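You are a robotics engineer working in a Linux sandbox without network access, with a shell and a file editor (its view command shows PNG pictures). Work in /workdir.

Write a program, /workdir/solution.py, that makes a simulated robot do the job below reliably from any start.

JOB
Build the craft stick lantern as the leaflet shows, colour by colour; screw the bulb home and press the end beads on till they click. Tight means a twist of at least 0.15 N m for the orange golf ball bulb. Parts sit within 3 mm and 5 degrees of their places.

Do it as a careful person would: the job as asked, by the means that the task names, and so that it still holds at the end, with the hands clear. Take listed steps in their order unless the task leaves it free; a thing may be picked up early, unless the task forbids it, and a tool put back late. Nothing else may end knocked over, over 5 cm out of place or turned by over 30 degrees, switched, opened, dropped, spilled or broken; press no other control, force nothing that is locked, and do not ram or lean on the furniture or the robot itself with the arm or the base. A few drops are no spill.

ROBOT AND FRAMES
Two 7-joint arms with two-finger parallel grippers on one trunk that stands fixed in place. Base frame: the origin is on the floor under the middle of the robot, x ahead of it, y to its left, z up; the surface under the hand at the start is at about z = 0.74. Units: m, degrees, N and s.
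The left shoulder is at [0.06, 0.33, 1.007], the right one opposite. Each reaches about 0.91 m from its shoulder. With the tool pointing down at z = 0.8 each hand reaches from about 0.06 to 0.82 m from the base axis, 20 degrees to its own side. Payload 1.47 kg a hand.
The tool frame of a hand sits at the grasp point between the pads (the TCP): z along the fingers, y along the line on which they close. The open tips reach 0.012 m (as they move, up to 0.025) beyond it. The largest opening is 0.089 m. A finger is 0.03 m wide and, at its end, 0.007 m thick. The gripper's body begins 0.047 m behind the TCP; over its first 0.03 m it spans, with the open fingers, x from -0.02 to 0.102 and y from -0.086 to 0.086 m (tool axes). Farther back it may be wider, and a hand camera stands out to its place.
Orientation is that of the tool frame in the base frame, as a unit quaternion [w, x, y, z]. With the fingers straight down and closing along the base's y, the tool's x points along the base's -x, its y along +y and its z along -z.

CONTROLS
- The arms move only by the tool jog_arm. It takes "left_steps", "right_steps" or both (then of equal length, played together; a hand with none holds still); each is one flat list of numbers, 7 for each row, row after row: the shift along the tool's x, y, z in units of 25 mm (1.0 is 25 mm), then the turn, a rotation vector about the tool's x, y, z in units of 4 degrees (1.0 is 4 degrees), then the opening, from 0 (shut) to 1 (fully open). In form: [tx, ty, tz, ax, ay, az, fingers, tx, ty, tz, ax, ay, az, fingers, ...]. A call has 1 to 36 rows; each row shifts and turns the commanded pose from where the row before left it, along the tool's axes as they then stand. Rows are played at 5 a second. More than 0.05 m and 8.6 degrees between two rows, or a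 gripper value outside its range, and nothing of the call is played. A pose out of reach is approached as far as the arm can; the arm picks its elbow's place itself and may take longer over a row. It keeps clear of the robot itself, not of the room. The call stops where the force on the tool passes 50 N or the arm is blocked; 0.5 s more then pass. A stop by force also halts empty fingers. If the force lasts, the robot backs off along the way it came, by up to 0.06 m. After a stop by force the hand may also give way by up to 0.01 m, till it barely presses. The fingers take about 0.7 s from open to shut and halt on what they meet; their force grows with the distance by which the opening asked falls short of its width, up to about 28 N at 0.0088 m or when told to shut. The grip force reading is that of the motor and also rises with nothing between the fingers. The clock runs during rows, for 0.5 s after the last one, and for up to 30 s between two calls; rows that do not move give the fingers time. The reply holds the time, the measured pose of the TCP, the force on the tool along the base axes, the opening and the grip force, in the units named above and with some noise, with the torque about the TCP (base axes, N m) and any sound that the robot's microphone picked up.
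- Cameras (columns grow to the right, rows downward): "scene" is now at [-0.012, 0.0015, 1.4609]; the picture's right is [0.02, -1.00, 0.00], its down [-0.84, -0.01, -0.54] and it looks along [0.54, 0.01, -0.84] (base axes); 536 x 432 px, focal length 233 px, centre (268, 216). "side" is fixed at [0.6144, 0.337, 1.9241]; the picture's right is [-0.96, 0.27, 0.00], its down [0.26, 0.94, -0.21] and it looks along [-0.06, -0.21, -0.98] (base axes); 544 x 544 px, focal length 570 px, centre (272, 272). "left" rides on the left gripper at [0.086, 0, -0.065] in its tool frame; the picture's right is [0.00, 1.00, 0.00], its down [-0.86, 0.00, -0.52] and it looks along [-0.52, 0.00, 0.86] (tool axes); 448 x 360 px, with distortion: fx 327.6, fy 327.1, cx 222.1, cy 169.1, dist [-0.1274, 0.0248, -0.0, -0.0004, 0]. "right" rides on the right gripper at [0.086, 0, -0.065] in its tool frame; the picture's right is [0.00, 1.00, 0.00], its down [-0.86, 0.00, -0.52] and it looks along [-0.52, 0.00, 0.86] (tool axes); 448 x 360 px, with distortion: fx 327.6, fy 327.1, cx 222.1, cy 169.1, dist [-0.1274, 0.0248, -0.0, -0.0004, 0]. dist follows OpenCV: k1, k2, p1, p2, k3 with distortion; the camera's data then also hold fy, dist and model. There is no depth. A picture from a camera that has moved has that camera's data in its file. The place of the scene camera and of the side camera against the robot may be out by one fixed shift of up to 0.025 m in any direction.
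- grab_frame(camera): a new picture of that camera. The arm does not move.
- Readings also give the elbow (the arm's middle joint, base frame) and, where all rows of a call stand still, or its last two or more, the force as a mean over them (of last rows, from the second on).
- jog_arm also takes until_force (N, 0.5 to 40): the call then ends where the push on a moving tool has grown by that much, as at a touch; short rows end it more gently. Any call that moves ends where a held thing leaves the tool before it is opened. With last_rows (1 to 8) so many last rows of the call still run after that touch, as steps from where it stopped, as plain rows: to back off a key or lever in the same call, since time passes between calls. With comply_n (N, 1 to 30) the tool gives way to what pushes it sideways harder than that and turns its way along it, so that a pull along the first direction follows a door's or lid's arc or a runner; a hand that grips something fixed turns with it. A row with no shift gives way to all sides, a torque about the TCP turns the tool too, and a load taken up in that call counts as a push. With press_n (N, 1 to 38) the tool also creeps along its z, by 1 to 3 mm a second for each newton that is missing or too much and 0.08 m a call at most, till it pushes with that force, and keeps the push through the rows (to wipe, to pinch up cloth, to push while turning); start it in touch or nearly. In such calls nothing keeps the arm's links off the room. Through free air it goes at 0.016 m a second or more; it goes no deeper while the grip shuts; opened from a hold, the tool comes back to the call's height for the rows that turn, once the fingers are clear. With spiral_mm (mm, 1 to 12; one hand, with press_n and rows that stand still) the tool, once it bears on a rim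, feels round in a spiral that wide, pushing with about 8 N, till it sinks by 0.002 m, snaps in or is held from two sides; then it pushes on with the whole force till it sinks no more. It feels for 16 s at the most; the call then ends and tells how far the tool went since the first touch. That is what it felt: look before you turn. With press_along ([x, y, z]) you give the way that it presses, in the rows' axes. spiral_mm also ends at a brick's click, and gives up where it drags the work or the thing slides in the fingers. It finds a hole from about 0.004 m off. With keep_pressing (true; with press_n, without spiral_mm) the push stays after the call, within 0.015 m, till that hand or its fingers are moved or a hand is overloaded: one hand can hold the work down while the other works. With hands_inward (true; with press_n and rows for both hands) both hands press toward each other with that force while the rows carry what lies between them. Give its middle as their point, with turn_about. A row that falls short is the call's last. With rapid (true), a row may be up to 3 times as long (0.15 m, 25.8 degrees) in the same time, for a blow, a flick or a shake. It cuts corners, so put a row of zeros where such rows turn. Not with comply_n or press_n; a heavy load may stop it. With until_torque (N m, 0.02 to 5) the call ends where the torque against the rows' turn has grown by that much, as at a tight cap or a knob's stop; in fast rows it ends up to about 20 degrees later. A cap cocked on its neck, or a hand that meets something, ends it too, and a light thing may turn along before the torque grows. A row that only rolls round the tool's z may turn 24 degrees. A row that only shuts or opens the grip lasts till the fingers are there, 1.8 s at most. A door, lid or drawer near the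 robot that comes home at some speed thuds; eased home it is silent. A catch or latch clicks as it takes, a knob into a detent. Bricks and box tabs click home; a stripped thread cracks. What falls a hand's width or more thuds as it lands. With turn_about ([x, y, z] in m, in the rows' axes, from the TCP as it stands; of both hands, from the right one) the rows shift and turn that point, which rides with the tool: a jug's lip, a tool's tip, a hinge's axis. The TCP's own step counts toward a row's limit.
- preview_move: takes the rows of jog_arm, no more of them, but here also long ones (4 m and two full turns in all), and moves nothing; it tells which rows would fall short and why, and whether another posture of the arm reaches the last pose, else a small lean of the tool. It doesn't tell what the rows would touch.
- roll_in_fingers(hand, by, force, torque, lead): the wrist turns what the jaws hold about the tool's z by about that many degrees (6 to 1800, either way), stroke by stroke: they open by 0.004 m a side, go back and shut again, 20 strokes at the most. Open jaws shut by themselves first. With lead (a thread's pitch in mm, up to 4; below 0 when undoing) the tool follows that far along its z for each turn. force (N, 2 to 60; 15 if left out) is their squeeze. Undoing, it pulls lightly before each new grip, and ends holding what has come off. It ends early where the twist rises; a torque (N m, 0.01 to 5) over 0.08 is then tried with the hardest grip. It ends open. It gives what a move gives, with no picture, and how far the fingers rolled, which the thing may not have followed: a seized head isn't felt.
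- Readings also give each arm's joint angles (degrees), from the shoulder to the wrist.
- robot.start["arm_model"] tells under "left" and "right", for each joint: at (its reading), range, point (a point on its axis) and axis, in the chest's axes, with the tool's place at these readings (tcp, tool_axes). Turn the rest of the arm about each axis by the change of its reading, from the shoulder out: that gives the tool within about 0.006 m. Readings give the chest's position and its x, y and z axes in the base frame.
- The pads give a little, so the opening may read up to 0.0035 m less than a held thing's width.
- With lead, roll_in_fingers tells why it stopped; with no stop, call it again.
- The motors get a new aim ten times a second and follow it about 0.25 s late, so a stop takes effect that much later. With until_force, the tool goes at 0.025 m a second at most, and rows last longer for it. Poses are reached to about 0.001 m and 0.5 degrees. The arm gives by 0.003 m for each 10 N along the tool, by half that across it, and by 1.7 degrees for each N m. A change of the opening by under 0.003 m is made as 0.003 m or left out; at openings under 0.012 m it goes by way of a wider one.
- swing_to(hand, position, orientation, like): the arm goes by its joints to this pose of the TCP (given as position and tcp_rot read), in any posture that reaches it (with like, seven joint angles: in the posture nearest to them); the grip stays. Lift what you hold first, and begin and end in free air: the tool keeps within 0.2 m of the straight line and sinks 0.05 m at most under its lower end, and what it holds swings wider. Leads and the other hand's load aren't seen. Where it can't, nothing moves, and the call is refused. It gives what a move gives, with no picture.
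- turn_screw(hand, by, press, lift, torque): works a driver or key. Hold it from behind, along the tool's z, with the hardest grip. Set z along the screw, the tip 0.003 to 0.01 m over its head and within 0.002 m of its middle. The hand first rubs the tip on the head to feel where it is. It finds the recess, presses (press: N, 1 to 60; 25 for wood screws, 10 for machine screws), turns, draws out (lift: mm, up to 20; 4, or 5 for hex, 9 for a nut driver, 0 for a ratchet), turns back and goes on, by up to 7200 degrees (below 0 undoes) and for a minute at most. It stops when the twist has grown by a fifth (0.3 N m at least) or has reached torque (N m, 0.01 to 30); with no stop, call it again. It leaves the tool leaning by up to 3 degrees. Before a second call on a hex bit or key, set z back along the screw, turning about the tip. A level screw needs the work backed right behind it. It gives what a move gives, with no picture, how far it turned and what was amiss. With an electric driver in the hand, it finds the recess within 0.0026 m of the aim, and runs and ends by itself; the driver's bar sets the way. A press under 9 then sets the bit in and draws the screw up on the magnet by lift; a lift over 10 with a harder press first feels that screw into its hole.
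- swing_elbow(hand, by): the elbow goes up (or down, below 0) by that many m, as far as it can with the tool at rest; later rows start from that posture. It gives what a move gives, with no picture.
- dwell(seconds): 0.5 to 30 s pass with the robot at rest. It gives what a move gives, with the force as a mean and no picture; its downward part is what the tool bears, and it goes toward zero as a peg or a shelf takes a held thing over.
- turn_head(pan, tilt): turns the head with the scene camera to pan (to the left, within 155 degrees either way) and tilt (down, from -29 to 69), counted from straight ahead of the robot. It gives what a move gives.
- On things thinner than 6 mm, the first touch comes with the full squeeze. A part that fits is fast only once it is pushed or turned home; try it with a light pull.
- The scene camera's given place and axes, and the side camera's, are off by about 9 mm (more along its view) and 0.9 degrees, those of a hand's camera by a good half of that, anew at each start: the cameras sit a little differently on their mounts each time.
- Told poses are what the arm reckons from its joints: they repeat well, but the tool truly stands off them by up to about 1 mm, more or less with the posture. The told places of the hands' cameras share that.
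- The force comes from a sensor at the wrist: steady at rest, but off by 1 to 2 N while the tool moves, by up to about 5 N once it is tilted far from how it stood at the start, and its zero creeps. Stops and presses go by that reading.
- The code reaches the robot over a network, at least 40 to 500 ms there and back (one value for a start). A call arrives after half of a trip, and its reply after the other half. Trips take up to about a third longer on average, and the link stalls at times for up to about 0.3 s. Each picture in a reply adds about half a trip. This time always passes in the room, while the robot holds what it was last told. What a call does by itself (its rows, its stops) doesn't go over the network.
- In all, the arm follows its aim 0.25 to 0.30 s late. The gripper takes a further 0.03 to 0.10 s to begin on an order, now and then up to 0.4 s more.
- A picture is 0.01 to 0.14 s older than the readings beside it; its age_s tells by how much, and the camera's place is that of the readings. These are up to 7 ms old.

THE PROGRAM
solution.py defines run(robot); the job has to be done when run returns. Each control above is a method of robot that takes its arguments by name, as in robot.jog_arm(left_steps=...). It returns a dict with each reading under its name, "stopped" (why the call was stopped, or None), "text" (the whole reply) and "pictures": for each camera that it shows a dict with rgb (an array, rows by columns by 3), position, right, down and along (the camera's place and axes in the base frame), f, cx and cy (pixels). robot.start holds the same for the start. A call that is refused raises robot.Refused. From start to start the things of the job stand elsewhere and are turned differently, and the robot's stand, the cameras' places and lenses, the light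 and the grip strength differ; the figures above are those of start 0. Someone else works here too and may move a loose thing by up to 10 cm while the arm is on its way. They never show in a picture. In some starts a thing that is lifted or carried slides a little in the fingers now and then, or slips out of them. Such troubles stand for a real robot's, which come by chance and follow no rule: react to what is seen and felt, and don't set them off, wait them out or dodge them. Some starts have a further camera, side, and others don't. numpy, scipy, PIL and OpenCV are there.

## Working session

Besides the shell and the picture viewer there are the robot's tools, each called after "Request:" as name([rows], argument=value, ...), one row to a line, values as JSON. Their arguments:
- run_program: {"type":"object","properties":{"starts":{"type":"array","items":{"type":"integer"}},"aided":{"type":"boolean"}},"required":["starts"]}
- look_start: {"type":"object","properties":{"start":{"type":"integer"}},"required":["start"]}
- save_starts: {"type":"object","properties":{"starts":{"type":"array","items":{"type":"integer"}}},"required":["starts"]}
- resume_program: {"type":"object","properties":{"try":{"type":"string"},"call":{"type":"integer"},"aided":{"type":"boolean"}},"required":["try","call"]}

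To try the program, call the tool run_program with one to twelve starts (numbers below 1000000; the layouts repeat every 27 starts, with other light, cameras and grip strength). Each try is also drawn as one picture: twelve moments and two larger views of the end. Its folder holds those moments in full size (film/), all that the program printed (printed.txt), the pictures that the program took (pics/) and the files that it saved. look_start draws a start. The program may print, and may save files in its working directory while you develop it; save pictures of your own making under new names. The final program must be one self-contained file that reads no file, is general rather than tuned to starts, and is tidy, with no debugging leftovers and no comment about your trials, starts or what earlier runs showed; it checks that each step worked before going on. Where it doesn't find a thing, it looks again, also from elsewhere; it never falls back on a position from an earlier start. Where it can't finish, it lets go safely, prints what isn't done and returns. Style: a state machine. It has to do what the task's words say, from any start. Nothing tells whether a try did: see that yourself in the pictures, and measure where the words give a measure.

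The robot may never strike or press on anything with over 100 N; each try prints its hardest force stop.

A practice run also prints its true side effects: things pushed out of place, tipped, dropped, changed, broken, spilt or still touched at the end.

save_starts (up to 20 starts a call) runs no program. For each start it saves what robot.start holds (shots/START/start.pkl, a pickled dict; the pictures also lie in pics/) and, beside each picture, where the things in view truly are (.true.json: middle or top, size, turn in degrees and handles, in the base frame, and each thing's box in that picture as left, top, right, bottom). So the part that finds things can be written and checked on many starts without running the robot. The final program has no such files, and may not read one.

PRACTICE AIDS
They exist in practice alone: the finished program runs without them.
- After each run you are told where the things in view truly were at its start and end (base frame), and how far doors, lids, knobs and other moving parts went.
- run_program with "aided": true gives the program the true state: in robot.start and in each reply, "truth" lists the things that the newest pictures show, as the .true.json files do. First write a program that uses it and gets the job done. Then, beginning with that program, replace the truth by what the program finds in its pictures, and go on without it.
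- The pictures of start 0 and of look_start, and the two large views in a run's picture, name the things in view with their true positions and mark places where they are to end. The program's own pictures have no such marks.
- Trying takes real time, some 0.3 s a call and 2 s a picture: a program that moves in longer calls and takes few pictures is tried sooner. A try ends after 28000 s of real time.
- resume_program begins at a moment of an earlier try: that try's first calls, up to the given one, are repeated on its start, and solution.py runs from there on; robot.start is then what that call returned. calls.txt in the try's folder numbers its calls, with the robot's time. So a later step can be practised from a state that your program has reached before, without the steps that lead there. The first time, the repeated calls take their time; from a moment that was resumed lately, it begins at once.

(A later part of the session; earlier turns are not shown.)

View /workdir/dev/v.png

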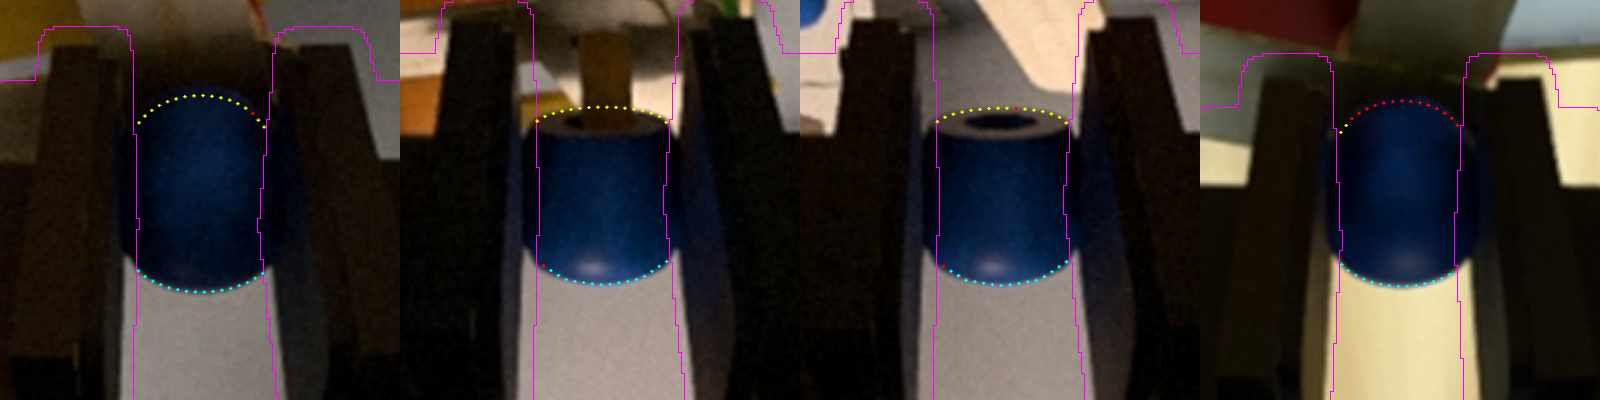

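```bash
cd /workdir && wc -l src/*.py && cat src/a_geom.py src/b_arm.py
```

```text
    82 src/a_geom.py
   207 src/b_arm.py
   133 src/c_models.py
   230 src/d_vision.py
   139 src/e_find.py
   242 src/f_kinds.py
   188 src/g_world.py
   248 src/h_plan.py
    86 src/i_crew.py
   564 src/j_job.py
  2119 total
import re
from collections import namedtuple
from copy import copy
from functools import lru_cache
from itertools import product

import cv2
import numpy as np
from scipy import ndimage
from scipy.optimize import least_squares
from scipy.spatial import cKDTree
from scipy.spatial.transform import Rotation

# ---------------------------------------------------------------- poses (4 x 4 matrices, m and degrees)

UP = np.array([0.0, 0.0, 1.0])


def pose(p=(0, 0, 0), R=None):
    T = np.eye(4)
    T[:3, 3] = p
    if R is not None:
        T[:3, :3] = R
    return T


def shift(x=0.0, y=0.0, z=0.0):
    return pose((x, y, z))


def turn(axis, degrees):
    return pose(R=Rotation.from_euler(axis, degrees, degrees=True).as_matrix())


def twist(v):
    """The pose for a shift v[:3] and a rotation vector v[3:] (radians)."""
    return pose(v[:3], cv2.Rodrigues(np.asarray(v[3:], float))[0])


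def inv(T):
    return pose(-T[:3, :3].T @ T[:3, 3], T[:3, :3].T)


def apply(T, points):
    return np.asarray(points) @ T[:3, :3].T + T[:3, 3]


def rotvec(T):
    return Rotation.from_matrix(T[:3, :3]).as_rotvec()


def apart(A, B):
    """Distance and angle between two poses."""
    return norm(A[:3, 3] - B[:3, 3]), np.degrees(norm(rotvec(inv(A) @ B)))


def norm(v):
    return np.linalg.norm(v, axis=-1)


def unit(v):
    return v / np.maximum(norm(v), 1e-12)[..., None]


def heading(v):
    return np.degrees(np.arctan2(v[1], v[0]))


def wrap(degrees, period=360):
    return (degrees + period / 2) % period - period / 2


def frame_from(p, z, x):
    """The pose at p whose z axis is z and whose x axis is as near to x as can be."""
    z = unit(np.asarray(z, float))
    x = unit(x - z * np.dot(x, z))
    return pose(p, np.column_stack([x, np.cross(z, x), z]))


def hand_down(p, yaw, pitch=0.0, roll=0.0):
    """Fingers down with the camera on the side of heading yaw; pitch swings the fingers to that side."""
    return pose(p) @ turn("z", yaw) @ turn("x", 180) @ turn("y", pitch) @ turn("x", roll)


# ---------------------------------------------------------------- the arms

MAX_GAP = 0.089


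class Trouble(Exception):
    """A step did not work; the state machine decides what follows."""


class OutOfReach(Trouble):
    """No pose or path was found; nothing has moved."""


class Kinematics:
    """Finds elbow-up postures of one arm for many tool poses at once."""

    def __init__(self, model, chest):
        self.at = np.radians(model["at"])
        self.range = np.array(model["range"], float)
        self.points = apply(chest, model["point"])
        self.axes = unit(np.array(model["axis"]) @ chest[:3, :3].T)
        self.tool = chest @ pose(model["tcp"], np.array(model["tool_axes"]).T)
        self.crosses = [np.cross(np.eye(3), axis) for axis in self.axes]
        self.shoulder = self.points[0]

    def forward(self, q):
        """Tool poses, and the joints' points and axes, for postures q (n x 7, radians)."""
        R, t = np.tile(np.eye(3), (len(q), 1, 1)), np.zeros((len(q), 3))
        points, axes = [], []
        for j, K in enumerate(self.crosses):
            points.append(R @ self.points[j] + t)
            axes.append(R @ self.axes[j])
            a = (q[:, j] - self.at[j])[:, None, None]
            R = R @ (np.eye(3) + np.sin(a) * K + (1 - np.cos(a)) * (K @ K))
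            t = points[-1] - R @ self.points[j]
        T = np.tile(np.eye(4), (len(q), 1, 1))
        T[:, :3, :3], T[:, :3, 3] = R, t
        return T @ self.tool, np.stack(points, 1), np.stack(axes, 1)

    def forearm(self, q):
        """Points along the middle of the forearm and the wrist, for postures in degrees."""
        tool, points, _ = self.forward(np.radians(q))
        joints = [points[:, 3], points[:, 5], tool[:, :3, 3] - 0.25 * tool[:, :3, 2]]
        return np.concatenate([np.linspace(a, b, 8, axis=1) for a, b in zip(joints, joints[1:])], 1)

    def solve(self, poses):
        """Postures (degrees) for the poses, and how awkward each is (infinite if out of reach)."""
        T = np.array(poses).reshape(-1, 4, 4)
        wrist = T[:, :3, 3] - 0.25 * T[:, :3, 2] - self.shoulder
        q, cost = np.zeros((len(T), 7)), np.full(len(T), np.inf)
        near = (norm(wrist) > 0.15) & (norm(wrist) < 0.75)
        if near.any():
            q[near], cost[near] = self.converge(T[near], wrist[near])
        return q, cost

    def converge(self, T, wrist):
        q = np.tile(np.radians([0, 15, 0, 100, 0, 55, 0]), (len(T), 1))
        q[:, 0] = np.arctan2(wrist[:, 1], wrist[:, 0]) * np.sign(self.axes[0, 2])
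        tool, _, axes = self.forward(q)
        q[:, 6] = np.arctan2(np.sum(np.cross(tool[:, :3, 0], T[:, :3, 0]) * axes[:, 6], 1),
                             np.sum(tool[:, :3, 0] * T[:, :3, 0], 1))
        straight = np.array([0, 0, 1.0, 0, 0.35, 0, 0])
        for i in range(20):
            tool, points, axes = self.forward(q)
            p = tool[:, :3, 3]
            spin = np.cross(tool[:, :3, :3], T[:, :3, :3], axis=1).sum(2) / 2
            error = np.hstack([T[:, :3, 3] - p, 0.3 * spin])
            J = np.concatenate([np.cross(axes, p[:, None] - points), 0.3 * axes], 2)
            pull = straight * (2e-3 if i < 10 else 2e-5)
            H = J @ J.transpose(0, 2, 1) + np.diag(pull + (2e-3 if i < 10 else 1e-4))
            step = np.linalg.solve(H, J @ error[..., None] - (pull * q)[..., None])[..., 0]
            q += step / np.maximum(1, np.abs(step).max(1, keepdims=True) / 0.4)
            q[:, 3] = np.clip(q[:, 3], np.radians(20), np.radians(170))
        q = np.degrees(q)
        q[:, 6] = wrap(q[:, 6])
        margin = np.minimum(q - self.range[:, 0], self.range[:, 1] - q).min(1)
        ok = (np.abs(tool - T).max((1, 2)) < 0.003) & (margin > 12)
        ok &= (q[:, 3] > 32) & (q[:, 3] < 152) & (np.abs(q[:, 4]) < 130)
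        cost = (np.maximum(0, 55 - q[:, 3]) / 15) ** 2 + (np.maximum(0, q[:, 3] - 138) / 10) ** 2
        cost += (np.maximum(0, np.abs(q[:, 6]) - 110) / 40) ** 2 + (q[:, 2] / 40) ** 2 + (q[:, 4] / 90) ** 2
        cost += (np.maximum(0, 18 - np.abs(q[:, 5])) / 18) ** 2
        return q, np.where(ok, cost, np.inf)


class Arm:
    """One arm: keeps its commanded pose and turns poses into rows."""

    def __init__(self, robot, name):
        start = robot.start
        self.robot, self.name = robot, name
        self.side = 1 if name == "left" else -1
        chest = pose(start["chest position"], np.array(start["chest axes"]).T)
        self.kin = Kinematics(start["arm_model"][name], chest)
        self.reply = start
        self.aim = self.tool
        self.opening = MAX_GAP
        self.mount_error = np.eye(4)
        self.parked = False
        self.held = self.grasp = None     # the part in the fingers, in the tool's axes, and how it was taken
        self.clicked = False
        self.barred = []                  # poses that the arm did not get to

    def read(self, what):
        return np.array(self.reply[f"{self.name}_{what}"], float)

    @property
    def tool(self):
        w, x, y, z = self.read("tcp_rot")
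        return pose(self.read("position"), Rotation.from_quat([x, y, z, w]).as_matrix())

    @property
    def joints(self):
        return self.read("joint angles")

    @property
    def gap(self):
        return float(self.read("finger_gap"))

    def call(self, control, **arguments):
        try:
            self.reply = getattr(self.robot, control)(**arguments)
        except self.robot.Refused as refusal:
            raise Trouble(f"{control} was refused: {refusal}")
        self.clicked |= bool(re.search(r"heard:.*(snap|click)", self.reply["text"]))
        return self.reply

    def rows_to(self, A, B, step, angle):
        distance, degrees = apart(A, B)
        n = max(1, int(np.ceil(max(distance / step, degrees / angle) - 1e-6)))
        spin = rotvec(inv(A) @ B) / n
        along = A[:3, :3].T @ (B[:3, 3] - A[:3, 3]) / n
        rows = []
        for _ in range(n):
            rows.append([*(along / 0.025), *(np.degrees(spin) / 4), self.opening / MAX_GAP])
            along = cv2.Rodrigues(spin)[0].T @ along
        return rows

    def move(self, *poses, step=0.03, angle=8.0, opening=None, rest=0, **options):
        """Go straight through the poses; False if the arm was stopped or fell short."""
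        if opening is not None:
            self.opening = float(np.clip(opening, 0, MAX_GAP))
        rows, path = [], [self.aim]
        for T in poses:
            rows += self.rows_to(path[-1], T, step, angle)
            path.append(T)
        rows += [[0] * 6 + [self.opening / MAX_GAP]] * rest
        for i in range(0, len(rows), 36):
            steps = [float(v) for row in rows[i:i + 36] for v in row]
            if self.call("jog_arm", **{self.name + "_steps": steps}, **options)["stopped"]:
                break
        distance, degrees = apart(self.tool, path[-1])
        arrived = not self.reply["stopped"] and distance < 0.006 and degrees < 2.5
        self.aim = path[-1] if arrived and "press_n" not in options else self.halted_at(path)
        return arrived

    def halted_at(self, path):
        """The commanded pose after a halt: on the path, as far along it as the tool got."""
        tool = self.tool
        for A, B in list(zip(path, path[1:]))[-1:]:
            line = B[:3, 3] - A[:3, 3]
            if norm(line) > 0.002 and apart(A, B)[1] < 0.1:
                T = pose(A[:3, 3] + unit(line) * np.dot(unit(line), tool[:3, 3] - A[:3, 3]), A[:3, :3])
                if apart(T, tool)[0] < 0.002:
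                    return T
        return tool

    def go(self, T, **options):
        """A straight move that has to arrive; a second try makes up for an aim that a push had shifted."""
        if np.all(np.less(apart(self.aim, T), (1e-5, 1e-3))) or self.move(T, **options):
            return
        if self.reply["stopped"] or not self.move(T, **options):
            raise Trouble(f"the {self.name} hand did not get through: {self.reply['stopped'] or 'out of reach'}")

    def nudge(self, by):
        """Shifts the commanded pose a little, however far the tool itself follows."""
        goal = pose(by) @ self.aim
        self.move(goal, rest=2)
        self.aim = self.tool if self.reply["stopped"] else goal

    def settle(self):
        self.move(rest=1)
        if np.any(np.greater(apart(self.aim, self.tool), (0.0015, 0.9))) and norm(self.read("contact_force")) < 6:
            self.aim = self.tool

    def grip(self, opening):
        if abs(opening - self.opening) > 1e-4:
            self.move(opening=opening, rest=1)

    def swing(self, goal, posture):
        """Goes by the joints, in legs so short that the arm keeps its sort of posture."""
        legs = int(np.abs(posture - self.joints).max() / 100) + 1
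        postures = np.linspace(self.joints, posture, 1 + 8 * legs)
        tools = [*self.kin.forward(np.radians(postures[:-1]))[0], goal]
        for k in range(8, len(tools), 8):
            x, y, z, w = Rotation.from_matrix(tools[k][:3, :3]).as_quat().tolist()
            try:
                self.call("swing_to", hand=self.name, position=tools[k][:3, 3].tolist(), orientation=[w, x, y, z],
                          like=postures[k].tolist())
            except Trouble:
                self.move(*tools[k - 7:k + 1])
            self.aim = tools[k]
            if self.reply["stopped"] or apart(self.tool, self.aim)[0] > 0.01:
                self.aim = self.tool
                self.barred.append(goal)
                raise Trouble(f"the {self.name} arm did not get through: {self.reply['stopped'] or 'out of reach'}")
```

```bash
cd /workdir && cat src/f_kinds.py
```

```text
# ---------------------------------------------------------------- how each kind of part is found, held and put down

# tool: the hand's pose in the part's axes; exact: whether the part can be mounted from this grasp
Grasp = namedtuple("Grasp", "tool width cost exact")


def grasp(at, pitch, width, depth, cost, exact=False, aside=0.0, lean=0.0):
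    """The hand comes from the z side of at; the pads meet its origin depth from their tips, aside from their middle."""
    tool = at @ hand_down((0, 0, 0), 0, pitch, lean) @ shift(-aside, 0, depth - tip_reach(width))
    return Grasp(tool, width, cost, exact)


def stick_grasp(at, pitch, cost, exact=False, room=0.011, width=0.018, lean=0.0):
    """A grasp on a flat stick, as deep as the room under it allows."""
    a = np.radians(abs(pitch))
    depth = min(0.012, (room - 0.015 * np.sin(a) - 0.022 * np.sin(np.radians(abs(lean)))) / np.cos(a))
    return grasp(at, pitch, width, max(depth, 0.002), cost + (pitch / 25) ** 2 + (pitch < 0) * 0.3, exact, lean=lean)


class Kind:
    """What parts of one sort have in common. Their axes: z up when mounted, origin in the middle underneath."""

    round = False
    count = 4
    mouth = POST_TOP          # the height over the base's foot at which it meets what it goes on
    engage = 0.020            # how far beyond that it has to be before it may be let go
    joints = [(0, 0, 0)]      # its points that meet the mouth
    push = 7                  # the force with which it is fed on
    give = 0.004              # how much shallower a grasp may be where the floor is near
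    release_tilts = (0,)
    release_drop = 0.004

    def __init__(self, name, colour, model, anchor):
        self.name, self.colour, self.model, self.anchor = name, colour, model, UP * anchor
        self.hull = shell([list(zip(piece.points.min(0), piece.points.max(0))) for piece in model
                           if piece.colour != "hole"], 0.015)
        self.size = np.ptp(self.hull, axis=0).max()
        self.grasps = self.list_grasps()

    def find(self, shot, table):
        """Fits of the parts of this kind that a picture shows."""
        fits = [self.identify([shot], point, yaw, table) for point, yaw in self.spots(shot, table)]
        return sorted(filter(self.believes, fits), key=lambda fit: -fit.score)

    def identify(self, shots, point, yaw, table, *known):
        """The best fit among the ways in which a part can lie at the point."""
        ray = shots[0].project(point)
        guesses = [pose(shots[0].on_level(ray, table + height)) @ turn("z", yaw) @ way @ pose(-self.anchor)
                   for height, way in self.ways()]
        return max((self.fit(shots, T) for T in [*known, *guesses]), key=self.merit)

    def fit(self, shots, T):
        """The fit of a part that lies about as T says; a round one that is nearly on end stands plumb."""
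        if self.round and abs(T[2, 2]) > 0.96:
            plumb = frame_from(apply(T, self.anchor), UP * T[2, 2], T[:3, 0]) @ pose(-self.anchor)
            return Fit(shots, self.model, plumb, (*self.slack[:3], 0.3, 0.3, 1))
        return Fit(shots, self.model, T, self.slack)

    def merit(self, fit):
        return fit.score + 0.06 * (fit.pose[2, 2] > 0.9)

    def twins(self, T, step=15):
        """The poses in which the part takes up the same room as at T."""
        if not self.round:
            return [T, T @ turn("z", 180)]
        if abs(T[2, 2]) < 0.95:
            T, step = frame_from(T[:3, 3], T[:3, 2], UP), 180
        return [T @ turn("z", spin) for spin in range(0, 360, step)]

    def as_taken_anyhow(self, T):
        """The pose to plan a grasp for if it doesn't matter how the part ends up in the fingers."""
        return T

    def rests(self):
        """The ways to put it down on a floor at z = 0."""
        return [turn("z", yaw) for yaw in range(0, 180, 30)]


class Slat(Kind):
    joints = [(-PITCH, 0, 0), (PITCH, 0, 0)]
    slack = (0.005, 0.005, 0.005, 2, 4, 4)
    slack_in_hand = (0.003, 0.002, 0.002, 2, 4, 2)

    def __init__(self, colour):
        super().__init__(f"{colour} slat", colour, slat_model(colour), 0.014)

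    def spots(self, shot, table):
        plan = Plan(shot, shot.colours[self.colour], table + 0.018)
        return plan.matches(stick_distance, 0.075, range(0, 180, 5), 0.25, 8, seen=0.7)

    def ways(self):
        return [(0.020, np.eye(4)), (0.005, turn("x", 180)), (0.013, turn("x", 92)), (0.013, turn("x", -92))]

    def believes(self, fit):
        ends = fit.share("hole", fit.share("foot", 1))
        return fit.seen > 50 and fit.share(self.colour) > 0.5 and ends > 0.4 and fit.support > 0.55 and fit.score > 0.2

    def merit(self, fit):
        return super().merit(fit) + 0.3 * fit.share("foot", 0.6)

    def list_grasps(self):
        pitches = range(-30, 31, 10)
        grasps = [stick_grasp(shift(-0.006, 0, 0.014), pitch, 0, True) for pitch in pitches]
        grasps += [stick_grasp(shift(x, 0, 0.014), pitch, 1 + abs(lean) / 6, lean=lean)
                   for x in (-0.05, -0.028, 0.015, 0.045) for pitch in pitches for lean in (0, -12, 12)]
        grasps += [stick_grasp(shift(x, 0, 0.006) @ turn("x", 180), pitch, x > 0, room=0.0045, width=0.016)
                   for x in (-PITCH, PITCH) for pitch in (0, -15, 15, 30)]
        grasps += [stick_grasp(shift(x, 0, 0.014) @ turn("x", roll), pitch, x > 0, room=0.005, width=0.002)
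                   for x in (-0.034, 0.034) for roll in (-90, 90) for pitch in (0, -15, 15, 30)]
        return grasps


class Frame(Kind):
    count = 1
    joints = [(x, y, 0) for x, y in CORNERS]
    slack = (0.005, 0.005, 0.005, 3, 3, 4)
    slack_in_hand = (0.003, 0.003, 0.002, 3, 4, 2)

    def __init__(self):
        super().__init__("handle frame", "cream", frame_model(), 0.016)

    def spots(self, shot, table):
        def distance(x, y):
            return np.minimum(stick_distance(x, np.abs(y) - PITCH), stick_distance(y, np.abs(x) - PITCH))

        return Plan(shot, shot.colours["cream"], table + 0.021).matches(distance, 0.1, range(0, 90, 4), 0.25, 2, 0.7)

    def ways(self):
        return [(0.021, np.eye(4)), (0.021, turn("z", 90))]

    def believes(self, fit):
        return fit.seen > 150 and fit.support > 0.5 and fit.share("hole") > 0.4

    def list_grasps(self):
        grasps = [stick_grasp(shift(x, 0, 0.047), pitch, abs(x) * 30, True, room=0.024)
                  for x in (0, -0.025) for pitch in range(-20, 51, 10)]
        sticks = [shift(x, y, 0.016) for x in (-0.025, 0) for y in (-PITCH, PITCH)]
        sticks += [turn("z", 90) @ shift(x, y, 0.014) for x in (-0.031, 0.028) for y in (-PITCH, PITCH)]
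        return grasps + [stick_grasp(at, pitch, 1, room=0.012) for at in sticks for pitch in range(0, 51, 10)]


class Bulb(Kind):
    round = True
    count = 1
    mouth = SOCKET_TOP
    engage = 0.014
    push = 10
    slack = (0.005, 0.005, 0.005, 7, 7, 1)
    slack_in_hand = (0.002, 0.002, 0.002, 2, 4, 1)

    def __init__(self):
        super().__init__("bulb", "orange", bulb_model(), GLOBE)

    def spots(self, shot, table):
        return [(point, 0) for point in round_blobs(shot, "bright orange", 0.0225, table + 0.04)]

    def ways(self):
        return [(0.008 + GLOBE, np.eye(4))] + [(0.027, turn("z", yaw) @ turn("y", 78)) for yaw in range(0, 360, 24)]

    def believes(self, fit):
        return fit.seen > 20 and fit.share("orange") > 0.6

    def list_grasps(self):
        return [grasp(shift(z=GLOBE), angle, 0.045, 0.018 if abs(angle) < 20 else 0.012, min(abs(angle), 60) / 25,
                      abs(angle) <= 50) for angle in range(-120, 121, 10)]

    def rests(self):
        return [shift(z=0.0225) @ turn("z", yaw) @ turn("y", 75) @ shift(z=-GLOBE) for yaw in range(0, 360, 30)]


class Bead(Kind):
    round = True
    engage = 0.006
    push = 5
    slack = (0.004, 0.004, 0.004, 6, 1, 1)
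    slack_in_hand = (0.0005, 0.001, 0.0005, 1, 2, 1)
    give = 0.001
    release_tilts = (0, -15, 15)
    release_drop = 0.008

    def __init__(self):
        super().__init__("bead", "blue", bead_model(), 0.009)

    def spots(self, shot, table):
        return [(point, 0) for point in round_blobs(shot, "blue", 0.0095, table + 0.014)]

    def ways(self):
        lying = [turn("z", yaw) @ turn("y", 90) for yaw in range(0, 360, 30)]
        return [(0.014, way) for way in [np.eye(4), turn("x", 180)] + lying]

    def believes(self, fit):
        return fit.support > 0.4

    def merit(self, fit):
        """The outline tells the axis; the dark hole tells which end is which."""
        merit = fit.score + 0.02 * (fit.pose[2, 2] > 0.9)
        for shot, (z, sign) in product(fit.shots, ((0, -1), (0.017, 1))):
            facing = sign * np.dot(unit(shot.eye - fit.pose[:3, 3]), fit.pose[:3, 2])
            hole, rim = (apply(fit.pose, lathe([(r, z), (r + 0.001, z)])) for r in (0.0016, 0.0052))
            if facing > 0.2 and shot.shows(hole).all():
                inner, outer = (sample(shot.smooth[..., 2], shot.project(ring)[None]).mean() for ring in (hole, rim))
                merit += sign * 0.2 * min(facing, 0.6) * np.clip(inner / max(outer, 1) - 0.8, -0.3, 0.1)
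        return merit

    def list_grasps(self):
        return [grasp(shift(z=0.008), angle, 0.019, 0.0045, abs(aside) * 100 + min(abs(angle), 40) / 30,
                      abs(angle) <= 30, aside)
                for angle in range(-170, 181, 10) for aside in (0, -0.006, 0.006, -0.0105, 0.0105)]

    def as_taken_anyhow(self, T):
        return pose(apply(T, self.anchor) - self.anchor)

    def rests(self):
        lying = [shift(z=0.0095) @ turn("z", yaw) @ turn("y", 90) @ shift(z=-0.009) for yaw in range(0, 360, 30)]
        return [np.eye(4)] + lying


SLATS = {colour: Slat(colour) for colour in ("green", "yellow", "red")}
FRAME, BULB, BEAD = Frame(), Bulb(), Bead()


class Part:
    def __init__(self, kind, T):
        self.kind, self.pose = kind, T

    @property
    def middle(self):
        return apply(self.pose, self.kind.anchor)

    def pieces(self, share=1.0):
        return [piece.placed(self.pose, share) for piece in self.kind.model]

    def moved(self, T):
        return Part(self.kind, T @ self.pose)

    def distance(self, other):
        return cKDTree(apply(self.pose, self.kind.hull)).query(apply(other.pose, other.kind.hull))[0].min()

    def identify(self, shots, table):
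        return self.kind.identify(shots, self.middle, heading(self.pose[:3, 0]), table, self.pose)
```

```bash
cd /workdir && cat src/h_plan.py
```

```text
# ---------------------------------------------------------------- planning: costs of poses, routes of parts, paths

HOVER = 0.05           # a hand comes down on a part from this far above its grasp
MARGINS = (0.006, 0.003)       # the room on each side of a part between open fingers
REGRASP = 6            # the cost of changing the grasp once

Choice = namedtuple("Choice", "cost arm tool opening grasp goal")


def spread(poses, points):
    """The points as they stand at each of the poses."""
    poses = np.asarray(poses, np.float32)
    return points.astype(np.float32) @ poses[:, :3, :3].transpose(0, 2, 1) + poses[:, None, :3, 3]


def lifted(poses, by):
    poses = np.array(poses)
    poses[..., 2, 3] += by
    return poses


def crowding(terrain, tools, opening, may_lift=0.0):
    """The cost of being near things for a hand at these poses, and the lift (up to may_lift) that helps."""
    cost, lift = np.full(len(tools), np.inf), np.zeros(len(tools))
    rows = np.flatnonzero(tools[:, 2, 2] < -0.35)
    hand = hand_points(round(opening, 3))
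    backs = np.abs(hand[0][:, 1]) > opening / 2 + 0.005
    for chunk in np.array_split(rows, len(rows) // 500 + 1) if len(rows) else ():
        fingers, body = (spread(tools[chunk], points) for points in hand)
        tight = np.maximum(terrain.sunk(fingers, 0.002) + 0.001, terrain.sunk(body, 0.006) + 0.003)
        wide = np.maximum(terrain.sunk(fingers[:, backs], 0.008), terrain.sunk(body, 0.012) + 0.004)
        lift[chunk] = np.clip(np.maximum(tight + 0.001, wide * (may_lift > 0.02)), 0, may_lift)
        tight, wide = tight - lift[chunk], wide - lift[chunk]
        doubt = sum(ramp(terrain.under(terrain.doubt, points), 0, 0.03).sum(1) for points in (fingers, body))
        cost[chunk] = np.where(tight > 0.005, np.inf, 30 * ramp(tight, 0, 0.005)) + 1.5 * ramp(wide, 0, 0.006)
        cost[chunk] += np.minimum(doubt / 8, 20)
    return cost, lift


def strain(terrain, arm, tools, cost, rise=HOVER):
    """The cost with that of the arm's posture added, at the poses and higher by rise."""
    cost, rise = cost.copy(), np.broadcast_to(rise, len(tools))
    for height in (0 * rise, rise):
        rows = np.flatnonzero(np.isfinite(cost))
        if len(rows):
            q, awkward = arm.kin.solve(lifted(tools[rows], height[rows]))
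            forearm = arm.kin.forearm(q)
            clear = (terrain.sunk(forearm, 0.055) < -0.055) & clear_of_other(arm, forearm)
            cost[rows] += np.where(clear, awkward / 2, np.inf)
    for T in arm.barred:
        cost[(norm(tools[:, :3, 3] - T[:3, 3]) < 0.12) & (np.sum(tools[:, :3, :3] * T[:3, :3], (1, 2)) > 2.9)] += 8
    return cost


def parking(side):
    return hand_down((0.43, 0.35 * side, TABLE + 0.56), 0, 55)


def clear_of_other(arm, forearm):
    """Whether the forearm keeps away from the other hand where that is parked."""
    hand = apply(parking(-arm.side), np.linspace(0, -0.25, 4)[:, None] * UP)
    return norm(forearm[:, :, None] - hand).min((1, 2)) > 0.21


class Routes:
    """The cheapest ways for a part of a kind from where it lies to one of the places (in the base's axes).

    If no grasp serves for both ends, the part is put down and taken anew, or given to the other hand.
    With no places, it is only to be taken away.
    """

    def __init__(self, world, arms, kind, places, base=None):
        self.world, self.arms, self.kind, self.places = world, arms, kind, places
        self.base = world.base if base is None else base
        self.terrain = Terrain(world)
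        self.rests, self.from_rest = [], None
        self.to_go = {arm: np.array([self.mount(arm, grasp).cost if places else 0 for grasp in kind.grasps])
                      for arm in arms}

    def mount(self, arm, grasp):
        """The best way to bring the held part home: tool is the lowest pose that the hand can go down to."""
        best = Choice(np.inf, arm, None, grasp.width + 0.008, grasp, None)
        for place in self.places if grasp.exact else ():
            twins = np.array(self.kind.twins(place))
            entry = self.kind.mouth - place[2, 3]
            tools = self.base @ twins @ grasp.tool
            cost, lift = crowding(self.terrain, tools, best.opening, entry - self.kind.engage)
            cost = strain(self.terrain, arm, lifted(tools, lift), cost + 20 * lift, entry - lift + 0.025)
            k = cost.argmin()
            if cost[k] < best.cost:
                best = best._replace(cost=cost[k], tool=lifted(tools[k], lift[k]), goal=twins[k])
        return best

    def access(self, poses, grasp, margin, arms, may_lift, tilts=(0,)):
        """For parts at the poses: each arm's cost of the grasp, with the hand's pose."""
        about = [pose(self.kind.anchor) @ turn("y", tilt) @ pose(-self.kind.anchor) for tilt in tilts]
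        ways = [[twin @ tilt for twin in self.kind.twins(T) for tilt in about] for T in poses]
        tools = np.concatenate(ways) @ grasp.tool
        cost, lift = crowding(self.terrain, tools, grasp.width + 2 * margin, may_lift)
        cost += np.resize(np.abs(tilts), len(cost)) / 8 + 300 * lift + 300 * (MARGINS[0] - margin)
        tools = lifted(tools, lift)
        ends = np.cumsum([len(way) for way in ways])
        found = {}
        for arm in arms:
            total = strain(self.terrain, arm, tools, cost)
            rows = [start + total[start:end].argmin() for start, end in zip([0, *ends], ends)]
            found[arm] = total[rows], tools[rows]
        return found

    def release(self, grasp, arms):
        return self.access(self.rests, grasp, 0.004, arms, self.kind.release_drop, self.kind.release_tilts)

    def deepen(self):
        """Takes in the routes with up to three changes of grasp."""
        if self.from_rest is not None:
            return
        kind, arms = self.kind, self.arms
        radius = min(kind.size / 2 + 0.02, 0.095)
        spots = self.terrain.benches(radius, self.base[:3, 3], [arm.kin.shoulder for arm in arms])
        self.rests = [pose(spot) @ rest for spot in spots for rest in kind.rests()]
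        self.from_rest = np.zeros(0)
        for arm, other in (arms, arms[::-1]):
            self.to_go[arm] = np.minimum(self.to_go[arm], [self.hand_over(arm, other, g).cost for g in kind.grasps])
        if not self.rests:
            return
        taking = [self.access(self.rests, grasp, MARGINS[0], arms, kind.give) for grasp in kind.grasps]
        putting = [self.release(grasp, arms) for grasp in kind.grasps]
        for _ in range(3):
            self.from_rest = np.min([take[arm][0] + grasp.cost + self.to_go[arm][k] for arm in arms
                                     for k, (grasp, take) in enumerate(zip(kind.grasps, taking))], 0)
            for arm in arms:
                by_rest = [np.min(put[arm][0] + self.from_rest) + REGRASP for put in putting]
                self.to_go[arm] = np.minimum(self.to_go[arm], by_rest)

    def set_down(self, arm, grasp):
        """The best way to put the held part down for another grasp."""
        if not self.rests:
            return Choice(np.inf, arm, None, 0, grasp, None)
        cost, tools = self.release(grasp, [arm])[arm]
        k = np.argmin(cost + self.from_rest)
        return Choice(cost[k] + self.from_rest[k] + REGRASP, arm, tools[k], grasp.width + 0.01, grasp, self.rests[k])

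    def hand_over(self, giver, taker, held):
        """The best way for the other hand to take a slat that is held from below or from the side."""
        best = Choice(np.inf, taker, None, 0, held, None)
        if not isinstance(self.kind, Slat) or held.tool[2, 2] < -0.5:
            return best
        giving = cKDTree(apply(held.tool, np.vstack(hand_points(round(held.width + 0.012, 3)))))
        air = np.array([pose((x, 0, self.world.table + 0.3)) @ turn("z", yaw) @ turn("x", roll) @ turn("y", pitch)
                        for x in (0.42, 0.52) for yaw in range(0, 360, 30) for roll in range(0, 360, 30)
                        for pitch in (0, -45, 45)])

        def reach(arm, tools, cost):
            cost = np.where((tools[:, 1, 2] * arm.side < -0.4) & (tools[:, 2, 2] < 0.3), cost, np.inf)
            return strain(self.terrain, arm, tools, cost, 0.0)

        given = reach(giver, air @ held.tool, np.zeros(len(air)))
        for grasp, twin in product(self.kind.grasps, self.kind.twins(np.eye(4))):
            tool, opening = twin @ grasp.tool, grasp.width + 0.016
            if grasp.exact and giving.query(apply(tool, np.vstack(hand_points(round(opening, 3)))))[0].min() > 0.009:
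                cost = reach(taker, air @ tool, given) + grasp.cost + self.mount(taker, grasp).cost + REGRASP
                k = cost.argmin()
                if cost[k] < best.cost:
                    best = Choice(cost[k], taker, air[k] @ tool, opening, grasp, air[k])
        return best

    def pick(self, part, failed=()):
        """The best way to take a loose part; failed holds the hand's poses of earlier tries."""
        best = Choice(np.inf, None, None, 0, None, None)
        T = part.pose if self.places else self.kind.as_taken_anyhow(part.pose)
        for (k, grasp), margin in product(enumerate(self.kind.grasps), MARGINS):
            arms = [arm for arm in self.arms if grasp.cost + self.to_go[arm][k] < best.cost]
            found = self.access([T], grasp, margin, arms, self.kind.give) if arms else {}
            for arm, (cost, tools) in found.items():
                cost = cost[0] + grasp.cost + self.to_go[arm][k] + arm.parked * 0.5
                cost += sum(4 * (np.less(apart(T, tools[0]), (0.01, 18))).all() for T in failed)
                if cost < best.cost:
                    best = Choice(cost, arm, tools[0], grasp.width + 2 * margin, grasp, None)
        return best


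def press_pose(terrain, arms, centre, radius):
    """The best (arm, pose) for shut fingers to bear on a ball from above."""
    tools = np.array([hand_down(centre, yaw, pitch) @ shift(z=-radius - tip_reach(0))
                      for pitch in range(0, 41, 8) for yaw in range(0, 360, 15)])
    cost = crowding(terrain, lifted(tools, 0.008), 0.0)[0] + 30 * (1 + tools[:, 2, 2])
    return cheapest([strain(terrain, arm, tools, cost, 0.03) + arm.parked for arm in arms], arms, tools)


def screwing_pose(terrain, arms, centre):
    """The best (arm, pose) to turn the bulb from, with the wrist free to roll either way."""
    tools = np.array([hand_down(centre, yaw) @ shift(z=0.018 - tip_reach(0.045)) for yaw in range(0, 360, 15)])
    return cheapest([strain(terrain, arm, tools, np.abs(arm.kin.solve(tools)[0][:, 6]) / 60) + arm.parked / 2
                     for arm in arms], arms, tools)


def cheapest(costs, arms, tools):
    if not np.isfinite(np.min(costs)):
        raise OutOfReach("no hand can get there")
    arm, k = np.unravel_index(np.argmin(costs), np.shape(costs))
    return arms[arm], tools[k]


def viewpoint(terrain, arms, target, distance, earlier):
    """The best (arm, pose) for a clear look at the target, from elsewhere than the earlier pictures."""
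    directions = [UP] + [apply(turn("z", azimuth) @ turn("y", tilt), UP)
                         for tilt in (20, 40) for azimuth in range(0, 360, 30)]
    tools, cost = [], []
    for direction in directions:
        eye = target + distance * direction
        blocked = terrain.sunk(np.linspace(target + 0.05 * direction, eye, 40), 0.012) > 0
        angles = [np.degrees(np.arccos(min(1, np.dot(direction, unit(shot.eye - target))))) for shot in earlier]
        price = 30 * blocked + sum(max(0, 50 - angle) ** 2 / 150 for angle in angles)
        price += 0 if earlier else 8 * (1 - direction[2])
        for roll in range(0, 360, 30):
            tools.append(frame_from(eye, -direction, np.array([0, 1.0, 0])) @ turn("z", roll) @ inv(MOUNT))
            cost.append(price + 2 * (1 + tools[-1][2, 2]))
    tools = np.array(tools)
    clear = terrain.sunk(spread(tools, np.vstack(hand_points(0.07))), 0.03) < -0.035
    cost = np.where(clear & (tools[:, 2, 2] < -0.3), cost, np.inf)
    return cheapest([strain(terrain, arm, tools, cost, 0.0) + np.abs(arm.kin.solve(tools)[0] - arm.joints).max(1) / 60
                     + 2 * arm.parked for arm in arms], arms, tools)


def path(terrain, arm, goal, cloud):
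    """A way for a hand with this cloud of points: up to a first pose, a swing to a second, down to the goal."""
    def ladder(T):
        back = unit((arm.kin.shoulder - T[:3, 3]) * (1, 1, 0))
        rungs = [(rise + pull / 2, pose(UP * rise + back * pull) @ T)
                 for rise in (0, 0.03, 0.06, 0.1, 0.14, 0.19, 0.25) for pull in (0, 0.6 * rise, 0.6 * rise + 0.06)]
        q, awkward = arm.kin.solve([rung for _, rung in rungs])
        depth = max(0, terrain.sunk(apply(T, cloud), 0.004)) + 0.001
        for (price, rung), posture, extra in zip(rungs, q, awkward):
            line = [pose(p, T[:3, :3]) for p in np.linspace(T[:3, 3], rung[:3, 3], 8)]
            if np.isfinite(extra) and terrain.sunk(spread(line, cloud), 0.004).max() < depth:
                yield price + extra / 100, rung, posture

    now = arm.kin.solve([arm.aim])[0][0]
    starts = [(price, T, arm.joints + q - now) for price, T, q in ladder(arm.aim)] or [(0, arm.aim, arm.joints)]
    for start, end in sorted(product(starts, ladder(goal)), key=lambda pair: pair[0][0] + pair[1][0]):
        postures = np.linspace(start[2], end[2], 6 + int(np.abs(end[2] - start[2]).max() / 3))
        tools = arm.kin.forward(np.radians(postures))[0]
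        if (terrain.sunk(spread(tools, cloud), 0.025).max() < -0.015
                and terrain.sunk(arm.kin.forearm(postures), 0.055).max() < -0.065):
            return start[1], end[1], end[2]
    raise OutOfReach(f"there is no clear way for the {arm.name} arm")
```

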